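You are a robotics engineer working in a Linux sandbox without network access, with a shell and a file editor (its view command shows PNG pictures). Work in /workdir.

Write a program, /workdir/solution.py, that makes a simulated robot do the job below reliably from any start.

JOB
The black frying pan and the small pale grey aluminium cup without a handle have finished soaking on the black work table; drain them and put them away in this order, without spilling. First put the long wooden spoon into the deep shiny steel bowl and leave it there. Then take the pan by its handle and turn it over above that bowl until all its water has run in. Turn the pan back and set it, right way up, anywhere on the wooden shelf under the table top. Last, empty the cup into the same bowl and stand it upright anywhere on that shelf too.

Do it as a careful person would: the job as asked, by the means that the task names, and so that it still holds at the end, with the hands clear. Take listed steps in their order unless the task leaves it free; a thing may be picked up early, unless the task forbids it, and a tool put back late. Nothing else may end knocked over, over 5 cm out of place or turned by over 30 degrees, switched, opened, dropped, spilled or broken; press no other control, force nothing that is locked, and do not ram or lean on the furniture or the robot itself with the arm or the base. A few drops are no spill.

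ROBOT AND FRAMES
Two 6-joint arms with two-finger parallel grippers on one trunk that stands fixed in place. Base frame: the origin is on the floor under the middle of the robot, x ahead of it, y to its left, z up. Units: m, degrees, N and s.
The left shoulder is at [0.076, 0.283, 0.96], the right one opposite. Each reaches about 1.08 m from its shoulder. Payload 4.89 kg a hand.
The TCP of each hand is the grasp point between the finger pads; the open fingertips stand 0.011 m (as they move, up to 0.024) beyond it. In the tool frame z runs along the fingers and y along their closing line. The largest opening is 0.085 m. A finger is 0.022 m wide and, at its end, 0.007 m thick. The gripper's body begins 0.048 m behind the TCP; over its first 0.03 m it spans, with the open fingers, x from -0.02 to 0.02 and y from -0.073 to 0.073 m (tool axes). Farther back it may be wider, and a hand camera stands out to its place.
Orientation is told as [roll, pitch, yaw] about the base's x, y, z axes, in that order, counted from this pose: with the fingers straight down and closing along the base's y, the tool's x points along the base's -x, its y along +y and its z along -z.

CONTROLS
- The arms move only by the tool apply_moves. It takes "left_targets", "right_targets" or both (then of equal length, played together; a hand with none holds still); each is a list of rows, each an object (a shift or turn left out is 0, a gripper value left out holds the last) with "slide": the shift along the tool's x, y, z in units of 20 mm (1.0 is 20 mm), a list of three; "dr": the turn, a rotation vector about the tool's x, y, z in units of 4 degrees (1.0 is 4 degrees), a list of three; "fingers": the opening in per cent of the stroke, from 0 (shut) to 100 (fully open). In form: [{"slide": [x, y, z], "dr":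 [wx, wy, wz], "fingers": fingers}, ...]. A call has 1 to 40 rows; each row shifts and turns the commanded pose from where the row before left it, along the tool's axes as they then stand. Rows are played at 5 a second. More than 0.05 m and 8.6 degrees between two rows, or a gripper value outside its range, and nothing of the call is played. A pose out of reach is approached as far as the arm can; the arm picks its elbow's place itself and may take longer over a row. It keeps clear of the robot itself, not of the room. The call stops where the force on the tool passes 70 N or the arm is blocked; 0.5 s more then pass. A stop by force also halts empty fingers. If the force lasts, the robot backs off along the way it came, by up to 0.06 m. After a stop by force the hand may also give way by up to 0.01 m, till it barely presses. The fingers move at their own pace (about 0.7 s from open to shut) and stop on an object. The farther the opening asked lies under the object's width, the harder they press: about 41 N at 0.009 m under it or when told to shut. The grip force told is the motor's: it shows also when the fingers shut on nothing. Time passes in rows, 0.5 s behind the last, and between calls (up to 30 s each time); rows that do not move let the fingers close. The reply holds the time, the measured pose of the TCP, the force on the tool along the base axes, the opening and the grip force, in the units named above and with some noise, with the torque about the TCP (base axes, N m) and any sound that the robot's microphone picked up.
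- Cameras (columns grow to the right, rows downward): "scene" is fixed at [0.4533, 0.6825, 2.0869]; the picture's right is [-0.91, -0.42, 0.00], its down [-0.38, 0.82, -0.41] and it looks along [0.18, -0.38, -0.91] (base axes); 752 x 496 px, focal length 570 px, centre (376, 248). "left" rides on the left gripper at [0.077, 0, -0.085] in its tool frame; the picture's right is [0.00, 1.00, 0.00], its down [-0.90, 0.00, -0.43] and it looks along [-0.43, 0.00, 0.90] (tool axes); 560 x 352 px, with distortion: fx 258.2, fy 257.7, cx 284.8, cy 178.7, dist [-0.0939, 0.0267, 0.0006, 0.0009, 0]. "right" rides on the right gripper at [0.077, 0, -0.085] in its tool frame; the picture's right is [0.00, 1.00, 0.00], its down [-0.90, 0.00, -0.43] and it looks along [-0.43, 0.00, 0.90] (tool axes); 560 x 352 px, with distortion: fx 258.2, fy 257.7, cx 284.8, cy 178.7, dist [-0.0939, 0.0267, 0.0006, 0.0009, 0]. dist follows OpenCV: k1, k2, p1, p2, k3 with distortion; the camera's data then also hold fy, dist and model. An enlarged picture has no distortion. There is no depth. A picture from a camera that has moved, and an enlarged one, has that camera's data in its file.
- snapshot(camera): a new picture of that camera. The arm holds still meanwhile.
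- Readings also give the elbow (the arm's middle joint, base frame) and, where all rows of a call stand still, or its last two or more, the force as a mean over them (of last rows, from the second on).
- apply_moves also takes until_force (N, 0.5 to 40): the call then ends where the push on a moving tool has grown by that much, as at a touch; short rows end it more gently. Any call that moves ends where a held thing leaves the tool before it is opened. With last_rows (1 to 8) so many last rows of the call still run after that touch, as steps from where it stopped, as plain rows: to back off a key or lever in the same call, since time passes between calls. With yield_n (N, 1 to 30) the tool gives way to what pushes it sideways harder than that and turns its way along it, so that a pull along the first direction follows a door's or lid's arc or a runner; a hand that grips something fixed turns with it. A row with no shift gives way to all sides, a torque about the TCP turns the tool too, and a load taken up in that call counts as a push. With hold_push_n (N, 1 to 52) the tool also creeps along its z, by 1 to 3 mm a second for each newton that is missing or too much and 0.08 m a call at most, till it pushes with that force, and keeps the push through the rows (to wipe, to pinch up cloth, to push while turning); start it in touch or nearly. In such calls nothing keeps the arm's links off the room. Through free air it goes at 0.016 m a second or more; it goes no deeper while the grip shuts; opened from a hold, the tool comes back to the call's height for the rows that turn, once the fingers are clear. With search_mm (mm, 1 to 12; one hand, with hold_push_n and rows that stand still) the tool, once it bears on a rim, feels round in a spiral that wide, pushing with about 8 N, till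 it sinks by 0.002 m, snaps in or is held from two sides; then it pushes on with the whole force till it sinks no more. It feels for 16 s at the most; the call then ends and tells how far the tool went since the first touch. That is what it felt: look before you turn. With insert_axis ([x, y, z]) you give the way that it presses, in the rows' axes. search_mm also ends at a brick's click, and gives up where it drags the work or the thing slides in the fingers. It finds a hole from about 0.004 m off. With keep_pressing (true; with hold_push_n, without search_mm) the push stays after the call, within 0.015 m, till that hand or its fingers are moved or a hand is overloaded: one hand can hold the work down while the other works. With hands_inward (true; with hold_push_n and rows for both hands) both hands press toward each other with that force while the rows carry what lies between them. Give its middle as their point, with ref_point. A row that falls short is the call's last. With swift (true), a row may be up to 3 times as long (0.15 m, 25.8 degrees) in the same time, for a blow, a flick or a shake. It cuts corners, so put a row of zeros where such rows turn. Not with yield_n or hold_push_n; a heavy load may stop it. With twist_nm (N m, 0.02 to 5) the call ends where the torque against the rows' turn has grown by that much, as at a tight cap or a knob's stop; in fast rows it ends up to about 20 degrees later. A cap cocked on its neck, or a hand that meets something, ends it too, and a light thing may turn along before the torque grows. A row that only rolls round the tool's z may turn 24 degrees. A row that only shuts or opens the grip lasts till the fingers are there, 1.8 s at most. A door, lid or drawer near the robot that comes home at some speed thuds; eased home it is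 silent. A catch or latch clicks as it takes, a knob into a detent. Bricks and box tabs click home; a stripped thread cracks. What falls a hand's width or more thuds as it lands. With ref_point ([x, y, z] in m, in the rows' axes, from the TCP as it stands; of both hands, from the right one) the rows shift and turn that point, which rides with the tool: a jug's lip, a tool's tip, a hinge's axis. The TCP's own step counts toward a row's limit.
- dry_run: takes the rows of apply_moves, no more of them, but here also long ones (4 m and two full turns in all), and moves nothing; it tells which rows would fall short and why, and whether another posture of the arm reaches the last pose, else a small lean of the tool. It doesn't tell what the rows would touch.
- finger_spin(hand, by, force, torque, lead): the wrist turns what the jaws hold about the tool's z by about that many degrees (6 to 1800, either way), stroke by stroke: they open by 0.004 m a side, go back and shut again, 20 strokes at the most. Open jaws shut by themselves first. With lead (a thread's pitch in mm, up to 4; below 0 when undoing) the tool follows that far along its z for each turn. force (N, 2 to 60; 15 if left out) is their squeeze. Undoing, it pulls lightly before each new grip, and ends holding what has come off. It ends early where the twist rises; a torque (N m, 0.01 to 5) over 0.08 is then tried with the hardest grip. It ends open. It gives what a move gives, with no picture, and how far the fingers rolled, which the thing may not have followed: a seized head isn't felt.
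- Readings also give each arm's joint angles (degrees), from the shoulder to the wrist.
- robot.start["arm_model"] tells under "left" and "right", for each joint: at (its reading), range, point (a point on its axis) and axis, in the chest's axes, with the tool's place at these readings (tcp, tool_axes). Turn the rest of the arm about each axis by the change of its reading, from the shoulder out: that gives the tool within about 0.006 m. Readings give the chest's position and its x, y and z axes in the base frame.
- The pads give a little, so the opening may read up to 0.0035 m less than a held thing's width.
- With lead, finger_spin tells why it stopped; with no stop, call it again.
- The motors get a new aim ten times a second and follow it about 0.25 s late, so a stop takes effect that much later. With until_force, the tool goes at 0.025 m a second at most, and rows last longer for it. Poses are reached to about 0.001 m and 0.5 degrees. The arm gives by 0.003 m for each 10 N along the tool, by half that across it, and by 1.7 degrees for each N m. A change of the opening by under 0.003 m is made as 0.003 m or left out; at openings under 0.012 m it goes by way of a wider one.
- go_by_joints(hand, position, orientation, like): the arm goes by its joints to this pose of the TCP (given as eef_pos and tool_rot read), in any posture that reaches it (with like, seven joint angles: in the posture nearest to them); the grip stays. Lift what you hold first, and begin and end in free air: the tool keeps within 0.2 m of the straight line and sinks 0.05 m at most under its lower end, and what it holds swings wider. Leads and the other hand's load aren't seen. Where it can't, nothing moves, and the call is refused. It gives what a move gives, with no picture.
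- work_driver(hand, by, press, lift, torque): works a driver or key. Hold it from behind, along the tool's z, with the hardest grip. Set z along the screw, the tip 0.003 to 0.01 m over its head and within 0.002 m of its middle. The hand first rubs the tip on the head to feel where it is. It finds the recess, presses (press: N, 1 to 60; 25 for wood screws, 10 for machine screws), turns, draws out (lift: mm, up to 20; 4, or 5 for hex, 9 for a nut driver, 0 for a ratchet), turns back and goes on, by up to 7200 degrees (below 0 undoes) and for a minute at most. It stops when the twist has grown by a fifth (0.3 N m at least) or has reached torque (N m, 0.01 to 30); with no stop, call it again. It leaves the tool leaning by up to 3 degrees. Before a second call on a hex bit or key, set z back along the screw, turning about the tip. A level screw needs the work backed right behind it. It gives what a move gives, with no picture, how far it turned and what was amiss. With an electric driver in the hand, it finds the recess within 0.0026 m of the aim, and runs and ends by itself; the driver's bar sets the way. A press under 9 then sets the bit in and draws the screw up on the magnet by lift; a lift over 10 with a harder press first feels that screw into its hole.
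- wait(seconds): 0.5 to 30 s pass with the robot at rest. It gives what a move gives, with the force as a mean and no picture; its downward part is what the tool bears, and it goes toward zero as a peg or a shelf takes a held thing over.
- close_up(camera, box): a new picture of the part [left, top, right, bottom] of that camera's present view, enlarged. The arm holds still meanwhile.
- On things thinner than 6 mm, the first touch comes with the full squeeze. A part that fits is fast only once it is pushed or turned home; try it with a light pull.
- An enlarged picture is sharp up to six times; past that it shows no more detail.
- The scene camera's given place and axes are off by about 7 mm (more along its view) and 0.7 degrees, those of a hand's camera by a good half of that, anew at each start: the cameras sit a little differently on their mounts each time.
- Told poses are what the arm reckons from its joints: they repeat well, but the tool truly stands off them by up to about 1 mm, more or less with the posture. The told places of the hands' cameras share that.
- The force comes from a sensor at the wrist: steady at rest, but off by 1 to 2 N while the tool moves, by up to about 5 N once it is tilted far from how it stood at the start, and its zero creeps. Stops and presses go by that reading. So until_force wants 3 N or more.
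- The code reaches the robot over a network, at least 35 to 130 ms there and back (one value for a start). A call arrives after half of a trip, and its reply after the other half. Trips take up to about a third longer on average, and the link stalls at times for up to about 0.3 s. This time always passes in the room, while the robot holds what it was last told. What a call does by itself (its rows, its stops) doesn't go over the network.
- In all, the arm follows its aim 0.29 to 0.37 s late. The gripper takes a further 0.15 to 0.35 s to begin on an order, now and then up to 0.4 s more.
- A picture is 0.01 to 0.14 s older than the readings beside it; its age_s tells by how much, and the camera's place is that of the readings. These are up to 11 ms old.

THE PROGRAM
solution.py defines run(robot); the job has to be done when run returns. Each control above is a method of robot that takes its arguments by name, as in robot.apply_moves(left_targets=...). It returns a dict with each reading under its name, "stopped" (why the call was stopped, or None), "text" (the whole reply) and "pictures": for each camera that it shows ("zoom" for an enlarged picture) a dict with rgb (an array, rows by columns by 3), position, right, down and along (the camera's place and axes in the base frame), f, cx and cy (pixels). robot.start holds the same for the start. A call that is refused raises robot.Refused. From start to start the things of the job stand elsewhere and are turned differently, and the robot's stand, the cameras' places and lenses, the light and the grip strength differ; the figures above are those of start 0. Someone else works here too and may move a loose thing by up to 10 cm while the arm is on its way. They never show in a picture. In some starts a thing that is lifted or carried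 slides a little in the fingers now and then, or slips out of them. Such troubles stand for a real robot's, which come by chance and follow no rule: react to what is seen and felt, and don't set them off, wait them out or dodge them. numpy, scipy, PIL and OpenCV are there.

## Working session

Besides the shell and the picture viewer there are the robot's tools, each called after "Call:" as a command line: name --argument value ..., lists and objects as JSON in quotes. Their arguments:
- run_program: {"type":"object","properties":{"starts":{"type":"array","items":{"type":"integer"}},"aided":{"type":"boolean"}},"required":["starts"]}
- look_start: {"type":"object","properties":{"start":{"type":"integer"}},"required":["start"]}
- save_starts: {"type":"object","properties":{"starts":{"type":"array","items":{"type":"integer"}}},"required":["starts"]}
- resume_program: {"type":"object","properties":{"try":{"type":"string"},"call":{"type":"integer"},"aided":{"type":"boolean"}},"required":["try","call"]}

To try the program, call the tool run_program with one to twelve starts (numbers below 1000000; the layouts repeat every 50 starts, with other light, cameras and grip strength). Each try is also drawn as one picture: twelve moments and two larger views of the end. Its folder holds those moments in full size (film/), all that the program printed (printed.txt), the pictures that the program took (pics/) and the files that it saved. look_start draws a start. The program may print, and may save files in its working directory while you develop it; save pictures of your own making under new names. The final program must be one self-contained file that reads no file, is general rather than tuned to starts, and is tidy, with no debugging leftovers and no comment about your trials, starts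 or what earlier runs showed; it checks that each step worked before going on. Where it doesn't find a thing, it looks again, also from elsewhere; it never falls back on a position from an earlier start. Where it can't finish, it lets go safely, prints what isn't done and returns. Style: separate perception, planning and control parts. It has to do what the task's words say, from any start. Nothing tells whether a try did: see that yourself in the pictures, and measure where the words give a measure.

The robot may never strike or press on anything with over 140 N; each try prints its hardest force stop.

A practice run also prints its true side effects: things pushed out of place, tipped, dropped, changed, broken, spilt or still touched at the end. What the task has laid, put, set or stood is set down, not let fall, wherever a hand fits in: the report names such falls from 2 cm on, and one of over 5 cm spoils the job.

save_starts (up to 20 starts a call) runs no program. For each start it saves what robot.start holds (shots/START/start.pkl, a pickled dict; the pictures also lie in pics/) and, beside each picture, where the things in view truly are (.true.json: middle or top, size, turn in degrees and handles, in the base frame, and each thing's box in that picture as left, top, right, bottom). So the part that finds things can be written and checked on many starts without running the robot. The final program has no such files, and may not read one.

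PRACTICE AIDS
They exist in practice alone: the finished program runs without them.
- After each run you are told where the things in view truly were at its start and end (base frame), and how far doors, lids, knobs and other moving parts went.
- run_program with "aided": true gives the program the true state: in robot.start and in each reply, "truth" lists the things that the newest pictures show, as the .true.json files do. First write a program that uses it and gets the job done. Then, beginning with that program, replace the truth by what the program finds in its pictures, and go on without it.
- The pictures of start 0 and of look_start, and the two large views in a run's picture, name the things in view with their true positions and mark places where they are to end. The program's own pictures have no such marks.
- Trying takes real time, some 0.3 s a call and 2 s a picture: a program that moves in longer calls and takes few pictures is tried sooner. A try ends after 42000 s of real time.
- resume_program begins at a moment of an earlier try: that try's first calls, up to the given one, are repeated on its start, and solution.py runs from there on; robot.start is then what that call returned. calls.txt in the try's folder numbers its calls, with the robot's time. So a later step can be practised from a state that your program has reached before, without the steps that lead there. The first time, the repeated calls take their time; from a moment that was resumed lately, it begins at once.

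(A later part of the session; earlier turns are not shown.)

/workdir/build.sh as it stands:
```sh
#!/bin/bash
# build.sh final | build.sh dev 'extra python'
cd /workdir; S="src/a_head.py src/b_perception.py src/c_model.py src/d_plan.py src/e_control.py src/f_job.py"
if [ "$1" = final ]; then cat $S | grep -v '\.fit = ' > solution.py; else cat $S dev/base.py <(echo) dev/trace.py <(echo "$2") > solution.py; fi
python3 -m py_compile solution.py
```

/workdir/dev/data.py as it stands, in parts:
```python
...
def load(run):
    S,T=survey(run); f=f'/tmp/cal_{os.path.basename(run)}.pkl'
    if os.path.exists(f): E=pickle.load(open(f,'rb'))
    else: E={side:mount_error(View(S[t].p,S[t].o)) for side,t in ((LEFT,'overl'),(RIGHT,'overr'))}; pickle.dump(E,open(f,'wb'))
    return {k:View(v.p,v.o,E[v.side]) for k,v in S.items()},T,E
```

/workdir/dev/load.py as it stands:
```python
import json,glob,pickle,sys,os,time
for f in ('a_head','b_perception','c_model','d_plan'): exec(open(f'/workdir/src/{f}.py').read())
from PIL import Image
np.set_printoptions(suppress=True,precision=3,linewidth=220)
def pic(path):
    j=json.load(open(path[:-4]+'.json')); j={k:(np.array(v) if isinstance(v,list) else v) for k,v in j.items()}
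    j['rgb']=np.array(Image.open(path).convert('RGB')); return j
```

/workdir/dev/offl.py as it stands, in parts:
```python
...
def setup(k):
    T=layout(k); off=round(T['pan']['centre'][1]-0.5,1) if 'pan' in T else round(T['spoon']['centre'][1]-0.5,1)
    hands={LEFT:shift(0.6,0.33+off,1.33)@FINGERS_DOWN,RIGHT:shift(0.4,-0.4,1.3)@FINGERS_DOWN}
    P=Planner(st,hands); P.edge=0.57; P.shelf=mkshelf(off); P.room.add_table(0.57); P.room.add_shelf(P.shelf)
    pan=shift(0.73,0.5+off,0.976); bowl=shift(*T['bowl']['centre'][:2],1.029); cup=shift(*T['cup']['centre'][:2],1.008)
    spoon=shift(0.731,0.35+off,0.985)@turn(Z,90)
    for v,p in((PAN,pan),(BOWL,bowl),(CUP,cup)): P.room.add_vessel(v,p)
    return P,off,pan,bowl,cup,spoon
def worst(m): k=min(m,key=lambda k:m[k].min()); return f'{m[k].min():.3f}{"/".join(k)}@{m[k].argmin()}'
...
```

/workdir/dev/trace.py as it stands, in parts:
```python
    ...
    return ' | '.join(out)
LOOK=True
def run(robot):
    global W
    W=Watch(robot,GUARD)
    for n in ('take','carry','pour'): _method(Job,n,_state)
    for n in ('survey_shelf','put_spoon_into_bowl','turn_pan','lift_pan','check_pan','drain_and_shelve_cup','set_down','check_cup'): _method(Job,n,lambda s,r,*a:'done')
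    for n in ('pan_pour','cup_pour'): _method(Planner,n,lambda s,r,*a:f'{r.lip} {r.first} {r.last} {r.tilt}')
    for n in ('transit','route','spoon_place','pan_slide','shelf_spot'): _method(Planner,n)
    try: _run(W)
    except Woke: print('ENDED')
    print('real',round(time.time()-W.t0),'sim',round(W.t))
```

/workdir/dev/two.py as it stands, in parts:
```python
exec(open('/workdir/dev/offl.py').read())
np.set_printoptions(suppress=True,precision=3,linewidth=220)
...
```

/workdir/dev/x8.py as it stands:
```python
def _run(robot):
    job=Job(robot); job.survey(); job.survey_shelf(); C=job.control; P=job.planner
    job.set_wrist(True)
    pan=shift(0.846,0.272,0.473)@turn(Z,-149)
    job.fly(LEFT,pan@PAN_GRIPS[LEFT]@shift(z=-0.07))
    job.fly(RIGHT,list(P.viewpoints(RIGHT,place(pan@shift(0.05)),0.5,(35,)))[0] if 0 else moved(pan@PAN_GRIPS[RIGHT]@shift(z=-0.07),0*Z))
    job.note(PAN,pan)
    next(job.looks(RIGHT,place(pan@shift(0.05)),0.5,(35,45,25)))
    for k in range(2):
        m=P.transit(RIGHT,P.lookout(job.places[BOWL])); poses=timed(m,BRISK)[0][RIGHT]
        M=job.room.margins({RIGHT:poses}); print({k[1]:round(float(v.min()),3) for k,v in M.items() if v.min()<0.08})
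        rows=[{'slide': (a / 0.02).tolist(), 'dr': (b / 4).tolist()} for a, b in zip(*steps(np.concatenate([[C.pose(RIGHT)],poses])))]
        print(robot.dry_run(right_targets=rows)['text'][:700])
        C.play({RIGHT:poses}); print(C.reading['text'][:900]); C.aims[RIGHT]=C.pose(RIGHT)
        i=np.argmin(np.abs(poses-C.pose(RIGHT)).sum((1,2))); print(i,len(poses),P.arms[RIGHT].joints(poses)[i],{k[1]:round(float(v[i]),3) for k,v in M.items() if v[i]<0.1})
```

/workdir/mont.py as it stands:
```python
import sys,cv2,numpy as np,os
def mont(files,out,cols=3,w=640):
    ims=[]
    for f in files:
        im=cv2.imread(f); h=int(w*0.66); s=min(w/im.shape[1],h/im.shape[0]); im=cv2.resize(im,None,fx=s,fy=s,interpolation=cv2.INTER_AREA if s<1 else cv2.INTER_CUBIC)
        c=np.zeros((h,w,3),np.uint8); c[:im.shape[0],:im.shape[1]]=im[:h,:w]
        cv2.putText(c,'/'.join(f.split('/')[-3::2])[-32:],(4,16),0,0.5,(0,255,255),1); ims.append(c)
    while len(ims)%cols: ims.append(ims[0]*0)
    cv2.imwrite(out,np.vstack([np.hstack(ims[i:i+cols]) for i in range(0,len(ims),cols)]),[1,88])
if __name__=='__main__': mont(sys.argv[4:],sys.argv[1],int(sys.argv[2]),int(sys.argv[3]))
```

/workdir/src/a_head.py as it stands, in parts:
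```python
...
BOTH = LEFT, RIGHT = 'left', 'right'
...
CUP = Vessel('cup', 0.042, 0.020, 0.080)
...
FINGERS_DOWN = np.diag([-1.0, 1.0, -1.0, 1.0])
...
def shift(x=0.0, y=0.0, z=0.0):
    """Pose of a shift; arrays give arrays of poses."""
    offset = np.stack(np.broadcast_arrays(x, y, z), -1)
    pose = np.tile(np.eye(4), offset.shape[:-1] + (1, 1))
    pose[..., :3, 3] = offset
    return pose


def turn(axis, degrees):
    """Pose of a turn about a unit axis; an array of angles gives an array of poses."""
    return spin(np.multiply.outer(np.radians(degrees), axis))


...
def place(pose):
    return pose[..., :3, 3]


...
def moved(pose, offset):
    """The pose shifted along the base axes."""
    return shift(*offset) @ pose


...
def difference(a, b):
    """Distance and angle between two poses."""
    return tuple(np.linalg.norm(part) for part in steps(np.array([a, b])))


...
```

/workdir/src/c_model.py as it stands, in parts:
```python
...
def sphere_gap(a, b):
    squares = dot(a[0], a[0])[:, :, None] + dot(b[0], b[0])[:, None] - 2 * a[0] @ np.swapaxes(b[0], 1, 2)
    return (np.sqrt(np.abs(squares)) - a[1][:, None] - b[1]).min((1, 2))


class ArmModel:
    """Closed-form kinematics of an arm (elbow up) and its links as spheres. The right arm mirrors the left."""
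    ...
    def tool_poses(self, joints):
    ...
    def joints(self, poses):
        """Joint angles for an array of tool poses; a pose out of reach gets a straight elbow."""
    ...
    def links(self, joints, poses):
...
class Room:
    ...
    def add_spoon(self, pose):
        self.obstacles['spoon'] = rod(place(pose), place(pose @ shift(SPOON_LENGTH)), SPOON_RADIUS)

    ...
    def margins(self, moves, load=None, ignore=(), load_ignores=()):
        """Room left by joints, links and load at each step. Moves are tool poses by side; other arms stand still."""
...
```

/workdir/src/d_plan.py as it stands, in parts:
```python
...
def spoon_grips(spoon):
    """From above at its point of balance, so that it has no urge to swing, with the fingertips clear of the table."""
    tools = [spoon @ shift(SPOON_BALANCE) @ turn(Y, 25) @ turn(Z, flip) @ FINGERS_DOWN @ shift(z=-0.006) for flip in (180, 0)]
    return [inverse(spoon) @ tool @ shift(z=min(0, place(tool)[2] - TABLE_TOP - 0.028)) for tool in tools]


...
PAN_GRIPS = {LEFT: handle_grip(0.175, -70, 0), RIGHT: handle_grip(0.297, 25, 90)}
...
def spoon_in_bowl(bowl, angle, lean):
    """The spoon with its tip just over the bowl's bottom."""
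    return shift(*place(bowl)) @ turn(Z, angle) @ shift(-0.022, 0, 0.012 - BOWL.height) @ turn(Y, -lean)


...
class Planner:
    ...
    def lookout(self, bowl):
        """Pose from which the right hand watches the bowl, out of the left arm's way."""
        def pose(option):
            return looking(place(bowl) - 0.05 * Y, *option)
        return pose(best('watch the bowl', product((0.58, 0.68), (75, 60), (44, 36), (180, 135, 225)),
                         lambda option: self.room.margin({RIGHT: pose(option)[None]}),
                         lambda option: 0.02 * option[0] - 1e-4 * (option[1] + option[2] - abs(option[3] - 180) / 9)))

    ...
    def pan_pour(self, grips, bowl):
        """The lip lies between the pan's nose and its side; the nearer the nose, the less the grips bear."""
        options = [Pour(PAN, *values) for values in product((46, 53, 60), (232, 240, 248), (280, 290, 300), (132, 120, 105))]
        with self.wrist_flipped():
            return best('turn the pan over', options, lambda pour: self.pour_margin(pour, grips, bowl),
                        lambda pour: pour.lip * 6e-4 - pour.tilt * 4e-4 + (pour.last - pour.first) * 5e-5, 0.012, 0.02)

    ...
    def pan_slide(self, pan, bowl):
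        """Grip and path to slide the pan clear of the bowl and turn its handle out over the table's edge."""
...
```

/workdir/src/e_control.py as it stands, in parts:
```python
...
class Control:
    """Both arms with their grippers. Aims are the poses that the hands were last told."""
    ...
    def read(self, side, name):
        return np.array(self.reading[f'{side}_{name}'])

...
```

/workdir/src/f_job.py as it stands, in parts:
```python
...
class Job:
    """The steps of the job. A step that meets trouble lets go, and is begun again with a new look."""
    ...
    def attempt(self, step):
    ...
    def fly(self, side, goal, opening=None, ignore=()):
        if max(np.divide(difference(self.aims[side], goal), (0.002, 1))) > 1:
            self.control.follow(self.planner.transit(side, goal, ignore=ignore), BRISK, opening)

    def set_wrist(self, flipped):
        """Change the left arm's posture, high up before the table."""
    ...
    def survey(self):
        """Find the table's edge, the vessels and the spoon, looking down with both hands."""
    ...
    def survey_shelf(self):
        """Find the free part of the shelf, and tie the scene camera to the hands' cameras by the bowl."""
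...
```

Call:
run_program --starts '[26]' --aided true

```text
start 26: the program crashed; ended at 41 s after 16 calls; force stops 0; side effects: none; picture: runs/024_start26/film.png
truly, at the start (base frame, m): wooden spoon middle [0.731, 0.5, 0.984], turned -90.0 degrees; deep steel bowl middle [0.718, 0.216, 0.978], turned 177.0 degrees; frying pan middle [0.818, 0.5, 0.971], turned 0.0 degrees; aluminium cup middle [0.684, 0.064, 0.968], turned 102.0 degrees
truly, at the end (base frame, m): wooden spoon middle [0.731, 0.5, 0.984], turned -90.0 degrees; deep steel bowl middle [0.718, 0.216, 0.978], turned 177.0 degrees; frying pan middle [0.818, 0.5, 0.971], turned 0.0 degrees; work table shelf top [1.0, 0.59, 0.425], turned -90.0 degrees; aluminium cup middle [0.684, 0.064, 0.968], turned 102.0 degrees; tea glass middle [0.88, 0.06, 0.969], turned -90.0 degrees
   t=2 #5 find_vessel bowl ['hand', 'hand'] d0.50 fit0.39 [0.717 0.216 1.029] [-1, 0, 0] h0.0 p0.0 r0.0 cpu0.4
   t=2 #5 find_vessel pan ['hand', 'hand'] d0.54 fit0.26 [0.732 0.499 0.976] [2, -1, 0] h-0.3 p0.0 r0.0 cpu0.5
   t=2 #5 find_vessel cup ['hand', 'hand'] d0.52 fit0.49 [0.683 0.063 1.008] [-1, -1, 0] h0.0 p0.0 r0.0 cpu0.2
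   t=2 #5 fit_spoon fit0.51 [1, -3, -1] h0.1 p0.0 r0.0 cpu0.8
   t=8 #7 find_vessel bowl ['hand'] d0.61 fit0.37 [0.714 0.216 1.029] [-4, 0, 0] h0.0 p0.0 r0.0 cpu0.1
   t=12 #9 find_shelf 0.725 0.104 1.074 [[[0.84, 0.63], [2.0, 1.06]], [[0.95, 0.77], [2.0, 0.97]], [[0.96, 0.95], [2.0, 0.98]]] cpu0.0
   t=12 #10 find_vessel bowl ['scene'] d1.67 fit0.39 [0.738 0.216 1.029] [20, 0, 0] h0.0 p0.0 r0.0 cpu0.1
   t=12 #11 find_vessel bowl ['hand'] d0.61 fit0.38 [0.714 0.215 1.029] [-4, -1, 0] h0.0 p0.0 r0.0 cpu0.1
   t=12 #11 survey_shelf done
Traceback (most recent call last):
  File "solution.py", line 1626, in run
    try: _run(W)
         ~~~~^^^
  File "solution.py", line 1634, in _run
    job.fly(RIGHT,list(P.viewpoints(RIGHT,place(pan@shift(0.05)),0.5,(35,)))[0] if 0 else moved(pan@PAN_GRIPS[RIGHT]@shift(z=-0.07),0*Z))
    ~~~~~~~^^^^^^^^^^^^^^^^^^^^^^^^^^^^^^^^^^^^^^^^^^^^^^^^^^^^^^^^^^^^^^^^^^^^^^^^^^^^^^^^^^^^^^^^^^^^^^^^^^^^^^^^^^^^^^^^^^^^^^^^^^^^^^
  File "solution.py", line 1245, in fly
    self.control.follow(self.planner.transit(side, goal, ignore=ignore), BRISK, opening)
    ~~~~~~~~~~~~~~~~~~~^^^^^^^^^^^^^^^^^^^^^^^^^^^^^^^^^^^^^^^^^^^^^^^^^^^^^^^^^^^^^^^^^
  File "solution.py", line 1070, in follow
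    self.play_all(moves, opening)
    ~~~~~~~~~~~~~^^^^^^^^^^^^^^^^
  File "solution.py", line 1066, in play_all
    raise Trouble(f'the {side} arm fell short of its goal')
<run_path>.Trouble: the right arm fell short of its goal
```

```bash
cd /workdir; python3 - <<'E'
p='dev/trace.py'; s=open(p).read()
s=s.replace("LOOK=True\n",'''LOOK=True
JOB=None
_init=Job.__init__
def _ji(s,robot):
    global JOB; _init(s,robot); JOB=s
Job.__init__=_ji
_play=Control.play
def _pl(s,moves,*a,**k):
    r=_play(s,moves,*a,**k)
    for d in moves:
        e=difference(s.aims[d],s.pose(d))
        if e[0]>0.015 or e[1]>5:
            print('SHORT',d,np.round(e,3),s.reading['text'].replace('\\n',' ')[:420]); P=JOB.planner
            i=np.argmin(np.abs(moves[d]-s.pose(d)).sum((1,2))); M=P.room.margins({d:moves[d]})
            print('  row',i,len(moves[d]),[s.read(x,'joint angles').tolist() for x in BOTH],P.arms[d].joints(moves[d])[i:i+3].round(0).tolist(),{k[1]:v[i:i+3].round(3).tolist() for k,v in M.items() if v[i:i+3].min()<0.1},flush=True)
    return r
Control.play=_pl
''')
open(p,'w').write(s)
p='dev/x8.py'; s=open(p).read()
open(p,'w').write('''def _run(robot):
    job=Job(robot); job.survey(); job.survey_shelf(); C=job.control; P=job.planner
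    job.set_wrist(True)
    pan=shift(0.846,0.272,0.473)@turn(Z,-149)
    job.fly(LEFT,pan@PAN_GRIPS[LEFT]@shift(z=-0.07))
    job.attempt(lambda:job.fly(RIGHT,pan@PAN_GRIPS[RIGHT]@shift(z=-0.07)))
''')
E
./build.sh dev "$(cat dev/x8.py)
TRIES=2"
```

```text
(no output)
```

Call:
run_program --starts '[26]' --aided true

```text
start 26: the program ran to its end; ended at 42 s after 17 calls; force stops 0; side effects: none; picture: runs/025_start26/film.png
truly, at the start (base frame, m): wooden spoon middle [0.731, 0.5, 0.984], turned -90.0 degrees; deep steel bowl middle [0.718, 0.216, 0.978], turned 177.0 degrees; frying pan middle [0.818, 0.5, 0.971], turned 0.0 degrees; aluminium cup middle [0.684, 0.064, 0.968], turned 102.0 degrees
truly, at the end (base frame, m): wooden spoon middle [0.731, 0.5, 0.984], turned -90.0 degrees; deep steel bowl middle [0.718, 0.216, 0.978], turned 177.0 degrees; frying pan middle [0.818, 0.5, 0.971], turned 0.0 degrees; work table shelf top [1.0, 0.59, 0.425], turned -90.0 degrees; aluminium cup middle [0.684, 0.064, 0.968], turned 102.0 degrees; tea glass middle [0.88, 0.06, 0.969], turned -90.0 degrees
.54 fit0.26 [0.732 0.499 0.976] [2, -1, 0] h-0.3 p0.0 r0.0 cpu0.5
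   t=2 #5 find_vessel cup ['hand', 'hand'] d0.52 fit0.49 [0.683 0.064 1.008] [-1, 0, 0] h0.0 p0.0 r0.0 cpu0.2
   t=2 #5 find_vessel bowl ['hand', 'hand'] d0.50 fit0.39 [0.717 0.216 1.029] [-1, 0, 0] h0.0 p0.0 r0.0 cpu0.3
   t=2 #5 fit_spoon fit0.51 [0, -3, -1] h-0.0 p0.0 r0.0 cpu0.7
   t=8 #7 find_vessel bowl ['hand'] d0.61 fit0.37 [0.714 0.215 1.029] [-4, -1, 0] h0.0 p0.0 r0.0 cpu0.1
   t=11 #9 find_shelf 0.724 0.104 1.074 [[[0.84, 0.64], [2.0, 1.06]], [[0.95, 0.83], [2.0, 0.97]], [[1.0, 0.81], [2.0, 0.83]]] cpu0.0
   t=11 #10 find_vessel bowl ['scene'] d1.67 fit0.39 [0.738 0.216 1.029] [20, 0, 0] h0.0 p0.0 r0.0 cpu0.1
   t=11 #11 find_vessel bowl ['hand'] d0.61 fit0.38 [0.714 0.216 1.029] [-4, 0, 0] h0.0 p0.0 r0.0 cpu0.1
   t=11 #11 survey_shelf done
SHORT right [ 0.401 38.115] t: 40.9 left_eef_pos: [0.639, 0.2303, 0.4785] left_tool_rot: [85.7, -10.9, -128.3] left_wrist_force: [1.7, 0.3, 0.4] left_wrist_torque: [0.02, 0.06, -0.24] left_opening: 0.0851 left_grasp_force: 0.0 left_joint angles: [-14.5, 86.6, 0.0, 99.6, 89.0, -36.6, 95.2] left_elbow: [0.4719, 0.5191, 0.9851] right_eef_pos: [0.499, 0.2456, 0.9113] right_tool_rot: [-8.9, -21.8, 57.7] right_wrist_force: [-0.5, -0.5, 0.2] right_wri
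  row 16 29 [[-14.5, 86.6, 0.0, 99.6, 89.0, -36.6, 95.2], [48.6, 38.6, 0.0, 81.7, 143.1, 95.4, -8.5]] [[48.0, 37.0, 80.0, 140.0, 95.0, -10.0], [49.0, 40.0, 83.0, 147.0, 97.0, -7.0], [50.0, 44.0, 85.0, 154.0, 98.0, -5.0]] {'itself': [0.085, 0.085, 0.084], 'bowl': [0.089, 0.097, 0.109], 'table': [0.034, 0.041, 0.049], 'right': [0.046, 0.036, 0.041]}
Trouble: the right arm fell short of its goal
SHORT right [ 0.401 36.397] t: 42.1 left_eef_pos: [0.639, 0.2302, 0.4785] left_tool_rot: [85.7, -10.9, -128.3] left_wrist_force: [1.7, 0.1, 0.5] left_wrist_torque: [0.03, 0.07, -0.23] left_opening: 0.0851 left_grasp_force: 0.1 left_joint angles: [-14.5, 86.6, 0.0, 99.5, 89.0, -36.6, 95.2] left_elbow: [0.4732, 0.5191, 0.9851] right_eef_pos: [0.4901, 0.2465, 0.9096] right_tool_rot: [-8.9, -23.2, 56.7] right_wrist_force: [-0.3, -0.8, 0.5] right_wr
  row 1 13 [[-14.5, 86.6, 0.0, 99.5, 89.0, -36.6, 95.2], [49.2, 38.1, 0.0, 83.5, 145.7, 95.9, -6.9]] [[50.0, 38.0, 85.0, 148.0, 96.0, -6.0], [50.0, 42.0, 88.0, 158.0, 97.0, -4.0], [49.0, 46.0, 90.0, 167.0, 98.0, -2.0]] {'itself': [0.085, 0.084, 0.084], 'table': [0.056, 0.052, 0.05], 'right': [0.041, 0.046, 0.066]}
Trouble: the right arm fell short of its goal
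real 77 sim 42
```

```bash
cd /workdir; sed -i "s/s.reading\['text'\].replace('\\\\n',' ')\[:420\]/[l for l in s.reading['text'].split('\\\\n') if not l.startswith(('left_','right_','chest','t:'))]/" dev/trace.py; grep -n SHORT dev/trace.py | cut -c1-220; cat > /tmp/q3.py <<'E'
exec(open('/workdir/dev/load.py').read())
st=pickle.load(open('/workdir/shots/0/start.pkl','rb'))
A={s:ArmModel(st,s) for s in BOTH}; A[LEFT].flipped=True
J={LEFT:np.array([[-14.5, 86.6, 99.6, 89.0, -36.6, 95.2]]),RIGHT:np.array([[48.6, 38.6, 81.7, 143.1, 95.4, -8.5]])}
L={s:A[s].links(J[s],A[s].tool_poses(J[s])) for s in BOTH}
for a in L[LEFT]:
    print(a,{b:round(float(sphere_gap(L[LEFT][a],L[RIGHT][b])[0]),3) for b in L[RIGHT]})
print(L[LEFT]['upper'][0][0],L[LEFT]['fore'][0][0][:4]); print(L[RIGHT]['hand'][0][0][[0,4,3,7,8,9]])
E
python3 /tmp/q3.py; python3 mont.py v/a.jpg 1 1400 $(ls runs/025_start26/film/* | tail -1)
```

```text
51:            print('SHORT',d,np.round(e,3),[l for l in s.reading['text'].split('\n') if not l.startswith(('left_','right_','chest','t:'))]); P=JOB.planner
base {'base': 0.7, 'upper': 0.502, 'fore': 0.46, 'wrist': 0.33, 'hand': 0.324}
upper {'base': 0.582, 'upper': 0.406, 'fore': 0.257, 'wrist': 0.137, 'hand': 0.041}
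fore {'base': 0.906, 'upper': 0.693, 'fore': 0.421, 'wrist': 0.286, 'hand': 0.205}
wrist {'base': 0.813, 'upper': 0.805, 'fore': 0.511, 'wrist': 0.471, 'hand': 0.26}
hand {'base': 0.8, 'upper': 0.86, 'fore': 0.57, 'wrist': 0.568, 'hand': 0.358}
[[0.095 0.286 0.96 ]
 [0.163 0.304 0.964]
 [0.232 0.322 0.969]
 [0.3   0.339 0.973]
 [0.368 0.357 0.977]
 [0.437 0.375 0.981]
 [0.505 0.392 0.985]
 [0.511 0.371 0.985]
 [0.497 0.426 0.985]
 [0.482 0.481 0.985]
 [0.468 0.536 0.985]] [[0.471 0.526 0.985]
 [0.466 0.525 0.937]
 [0.461 0.523 0.888]
 [0.455 0.522 0.839]]
[[0.483 0.257 0.908]
 [0.515 0.234 0.914]
 [0.437 0.251 0.983]
 [0.505 0.202 0.995]
 [0.427 0.161 0.97 ]
 [0.486 0.256 1.02 ]]
```

View /workdir/runs/025_start26/film.png

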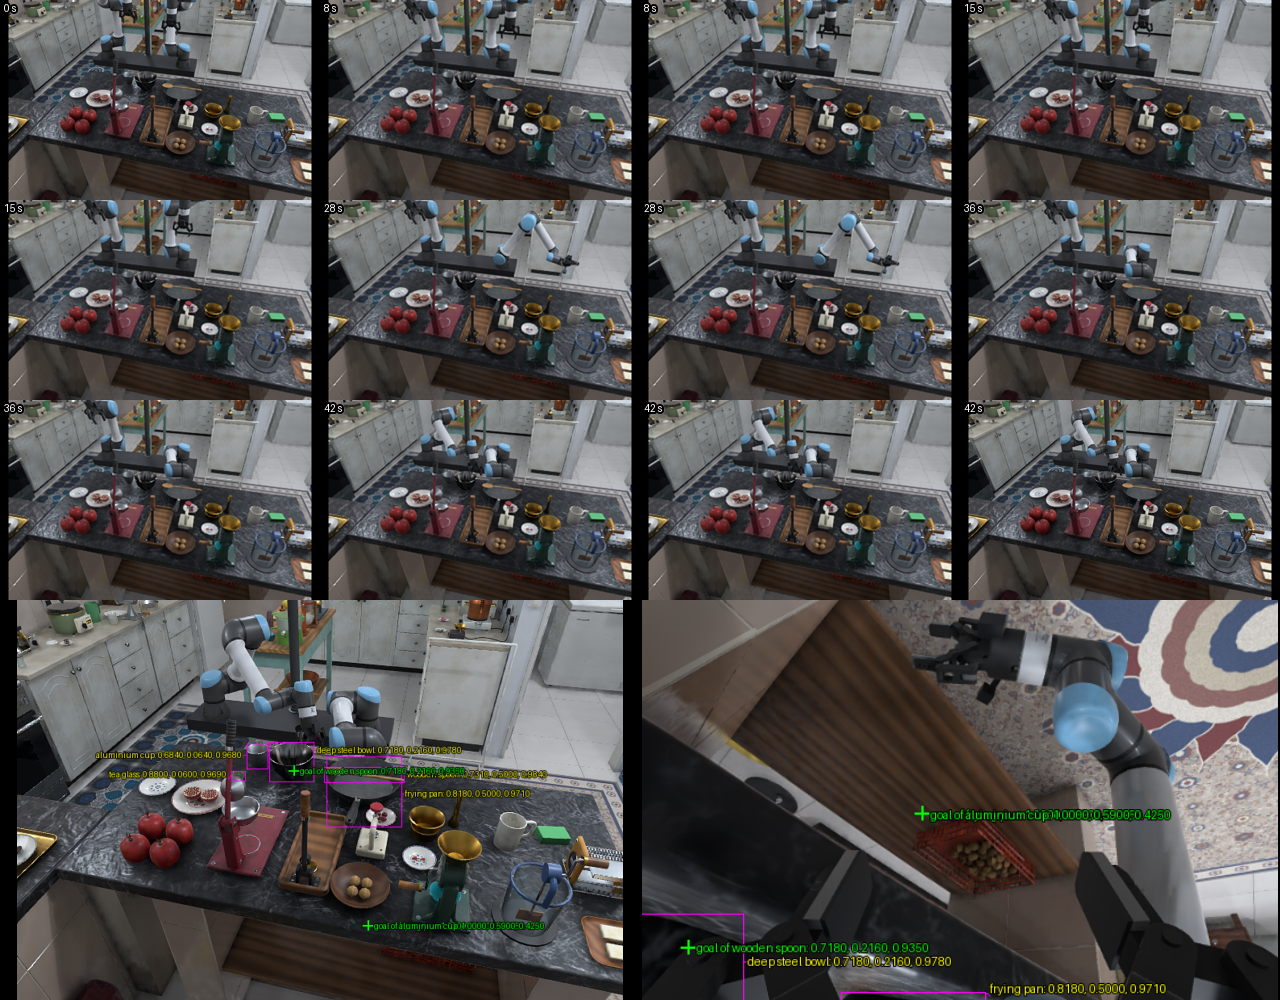

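```bash
cd /workdir; for s in 0 5 26 33; do grep -B5 -m1 "#7[34] apply" runs/023_start$s/printed.txt | grep find_vessel | cut -c1-100; done; F=""; for s in 0 5 26 33; do z=($(ls runs/023_start$s/pics/*_zoom.png)); F="$F ${z[3]} ${z[4]}"; n=$(basename ${z[3]} | cut -c1-3); r=($(ls runs/023_start$s/pics/*_right.png | awk -F/ -v n=$n '{if (substr($NF,1,3)+0>=n-1) print}' | head -2)); F="$F ${r[0]} ${r[1]}"; done; python3 mont.py v/a.jpg 4 450 $F
```

```text
   t=144 #70 find_vessel bowl ['scene'] d1.20 fit0.48 [0.678 0.144 1.029] [-1, 2, 0] h0.0 p0.0 r0.0 
   t=149 #73 find_vessel bowl ['scene'] d1.20 fit0.35 [0.678 0.144 1.029] [-1, 2, 0] h0.0 p0.0 r0.0 
   t=140 #70 find_vessel bowl ['scene'] d1.29 fit0.42 [0.716 0.215 1.029] [-1, -2, 0] h0.0 p0.0 r0.0
   t=145 #73 find_vessel bowl ['scene'] d1.29 fit0.44 [0.716 0.216 1.029] [-1, -1, 0] h0.0 p0.0 r0.0
   t=135 #70 find_vessel bowl ['scene'] d1.65 fit0.36 [0.718 0.218 1.029] [0, 2, 0] h0.0 p0.0 r0.0 c
   t=140 #73 find_vessel bowl ['scene'] d1.65 fit0.23 NONE  cpu0.1
   t=138 #70 find_vessel bowl ['scene'] d1.09 fit0.26 [0.77  0.302 1.029] [1, 2, 0] h0.0 p0.0 r0.0 c
   t=142 #73 find_vessel bowl ['scene'] d1.09 fit0.21 NONE  cpu0.1
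```

View /workdir/v/a.jpg

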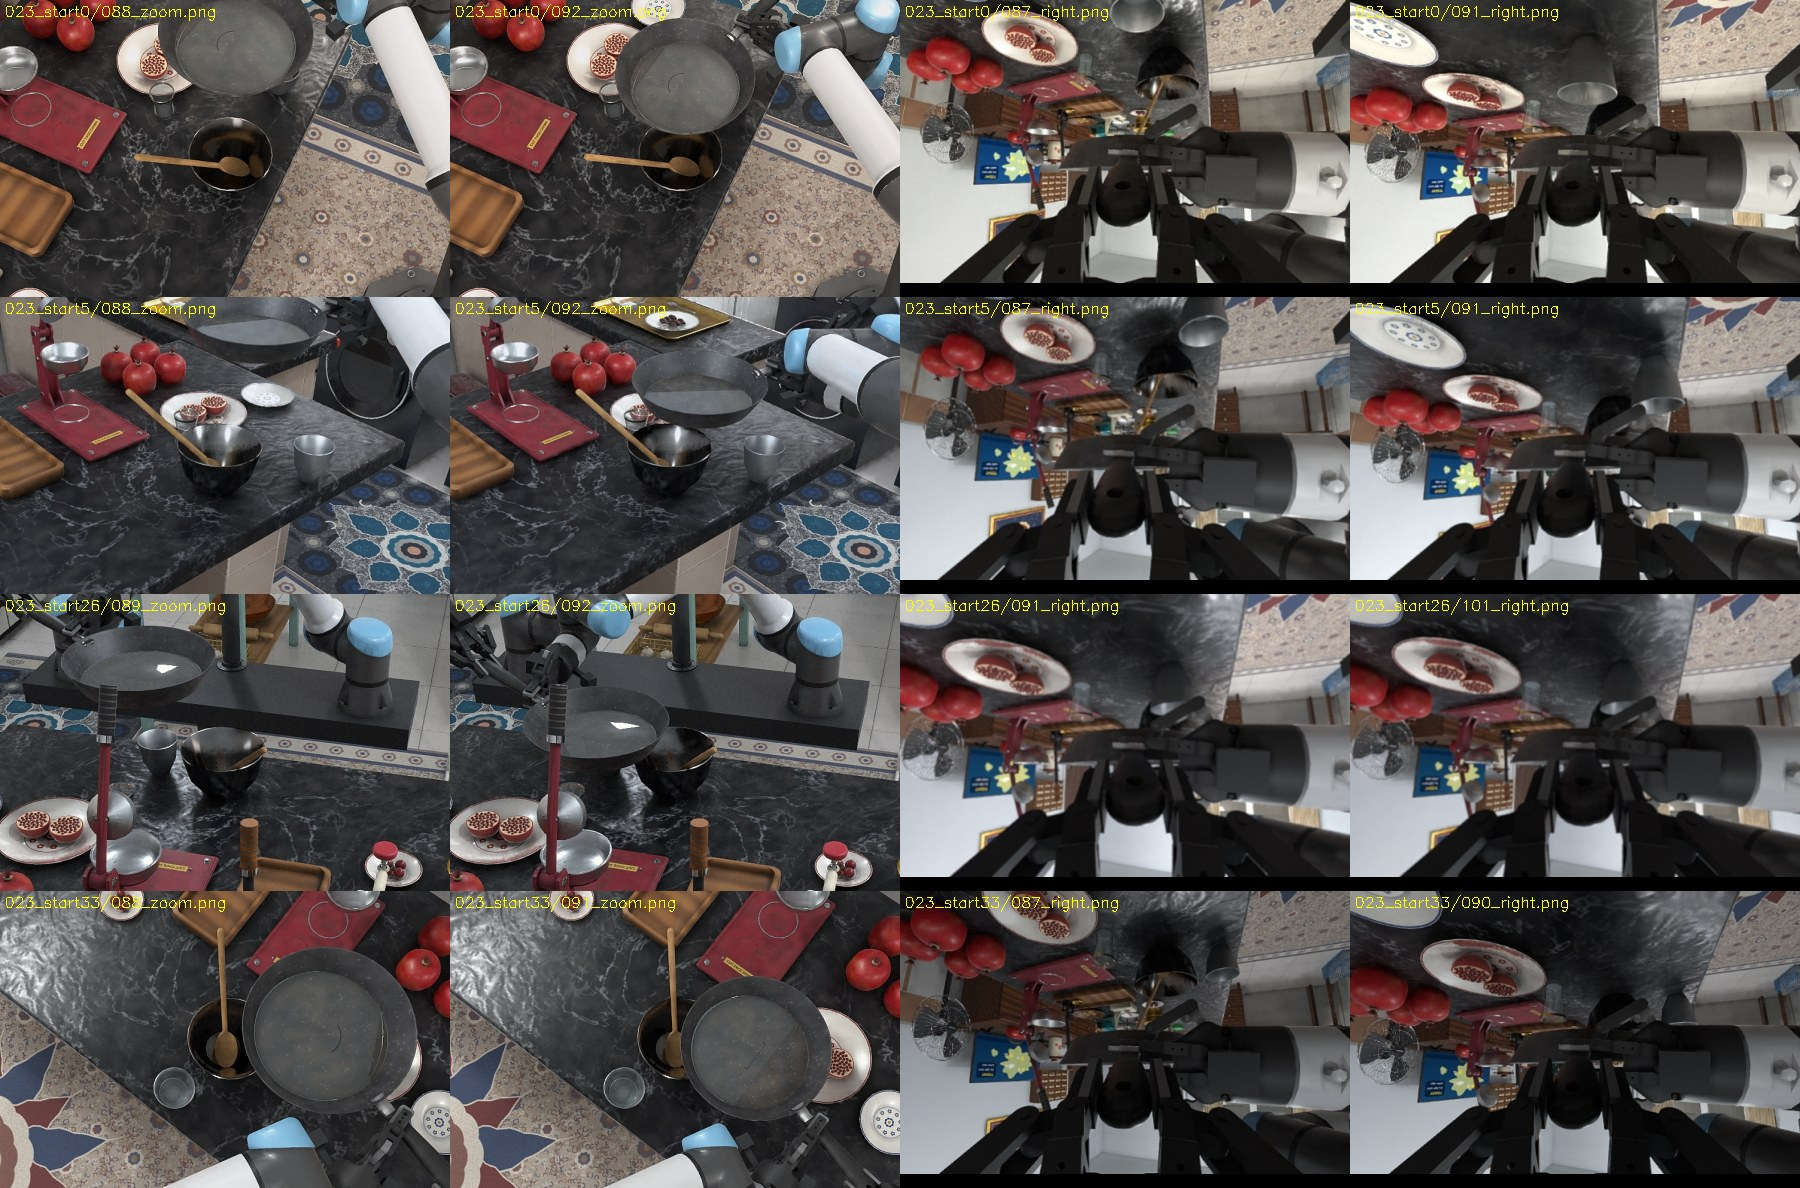

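```bash
cd /workdir; cat > /tmp/q4.py <<'E'
import sys; sys.argv=['x','v']
exec(open('/workdir/dev/offl.py').read())
P,off,pan,bowl,cup,spoon=setup(36); del P.room.obstacles['pan']; P.hands[RIGHT]=P.lookout(bowl)
P.room.add_spoon(spoon_in_bowl(bowl,75,44))
for fl in (True,False):
  P.arms[LEFT].flipped=fl
  for dip in (15,25,35):
    G=shift(z=0.046 - CUP.height) @ turn(Y, dip-90) @ turn(Z, 180) @ FINGERS_DOWN @ shift(z=-0.005)
    out=[]
    for a in (-120,-100,-80,-60,20,40,60,80,100):
        g=shift(*place(cup))@turn(Z,a)@G
        m=P.room.margins({LEFT:np.array([g@shift(z=-0.09),g,moved(g,0.06*Z),moved(g,0.12*Z)])},ignore=('cup','table'))
        out.append(f'{a}:{worst(m)}'.replace('left/',''))
    print(fl,dip,' '.join(out))
P,off,pan,bowl,cup,spoon=setup(32); P.hands[RIGHT]=P.lookout(bowl)
for a in (None,15,45,75,90):
    LOG.clear()
    if a is not None: P.room.add_spoon(spoon_in_bowl(bowl,a,44))
    try: P.pan_pour(PAN_GRIPS,bowl); P.pan_slide(pan,bowl)
    except Trouble: pass
    print(a,[l[-110:] for l in LOG], [worst(P.room.margins({LEFT:np.array([spoon,spoon_in_bowl(bowl,a or 0,54)])@g},ignore=('pan','bowl','table','spoon'))) for g in spoon_grips(spoon)])
E
python3 /tmp/q4.py
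```

```text
True 15 -120:-0.080low things@0 -100:-0.077low things@0 -80:-0.042low things@0 -60:-0.036spoon@2 20:-0.036bowl@0 40:-0.025itself@0 60:-0.065itself@0 80:-0.053bowl@2 100:-0.077bowl@2
True 25 -120:-0.079low things@1 -100:-0.048low things@1 -80:-0.020joints@2 -60:-0.026spoon@1 20:-0.017bowl@1 40:-0.020joints@3 60:-0.043itself@0 80:-0.068itself@1 100:-0.084bowl@1
True 35 -120:-0.037low things@1 -100:-0.029low things@1 -80:-0.020joints@1 -60:-0.025spoon@1 20:-0.012bowl@1 40:-0.027joints@3 60:-0.037itself@2 80:-0.048itself@2 100:-0.056bowl@1
False 15 -120:-0.056low things@0 -100:-0.035low things@1 -80:-0.024spoon@3 -60:-0.036spoon@2 20:-0.067bowl@2 40:-0.067bowl@1 60:-0.039bowl@1 80:-0.024itself@1 100:-0.035low things@1
False 25 -120:-0.038low things@1 -100:-0.033low things@1 -80:-0.029spoon@2 -60:-0.026spoon@1 20:-0.078bowl@1 40:-0.061bowl@1 60:-0.008bowl@1 80:-0.020joints@0 100:-0.033low things@1
False 35 -120:-0.037low things@1 -100:-0.029low things@1 -80:-0.038spoon@1 -60:-0.029spoon@1 20:-0.030bowl@1 40:-0.010bowl@1 60:0.008low things@1 80:-0.020joints@0 100:-0.029low things@1
None ['r=0.14, foot_r=0.1, height=0.048), lip=60, first=248, last=280, tilt=105) 0.2s -> 0.030 0.030load/low things@4', 'turn the pan [   0.66     0.701    0.976 -115.       0.       0.   ] 0.1s -> 0.012 0.012left/table@1', 'slide the pan 11 0.0s -> 0.032 0.032left/table@1'] ['-0.031left/joints@1', '0.019left/low things@1']
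15 ["el='pan', r=0.14, foot_r=0.1, height=0.048), lip=53, first=232, last=290, tilt=105) -> 0.010 0.010load/spoon@5"] ['-0.002left/joints@1', '0.019left/low things@1']
45 ["an', r=0.14, foot_r=0.1, height=0.048), lip=60, first=248, last=280, tilt=105) 0.2s -> 0.020 0.020load/spoon@8", 'turn the pan [   0.66     0.701    0.976 -115.       0.       0.   ] 0.1s -> 0.012 0.012left/table@1', 'slide the pan 11 0.0s -> 0.032 0.032left/table@1'] ['0.019left/low things@1', '0.019left/low things@1']
75 ["n', r=0.14, foot_r=0.1, height=0.048), lip=60, first=248, last=280, tilt=105) 0.2s -> 0.025 0.025load/spoon@12", 'turn the pan [   0.66     0.701    0.976 -115.       0.       0.   ] 0.1s -> 0.012 0.012left/table@1', 'slide the pan 11 0.0s -> 0.032 0.032left/table@1'] ['0.027left/low things@1', '0.027left/low things@1']
90 ['r=0.14, foot_r=0.1, height=0.048), lip=60, first=248, last=280, tilt=105) 0.2s -> 0.030 0.030load/low things@4', 'FAIL turn the pan [   0.66     0.781    0.976 -115.       0.       0.   ] -> 0.005 0.005left/joints@0'] ['0.036left/low things@1', '0.036left/low things@1']
```

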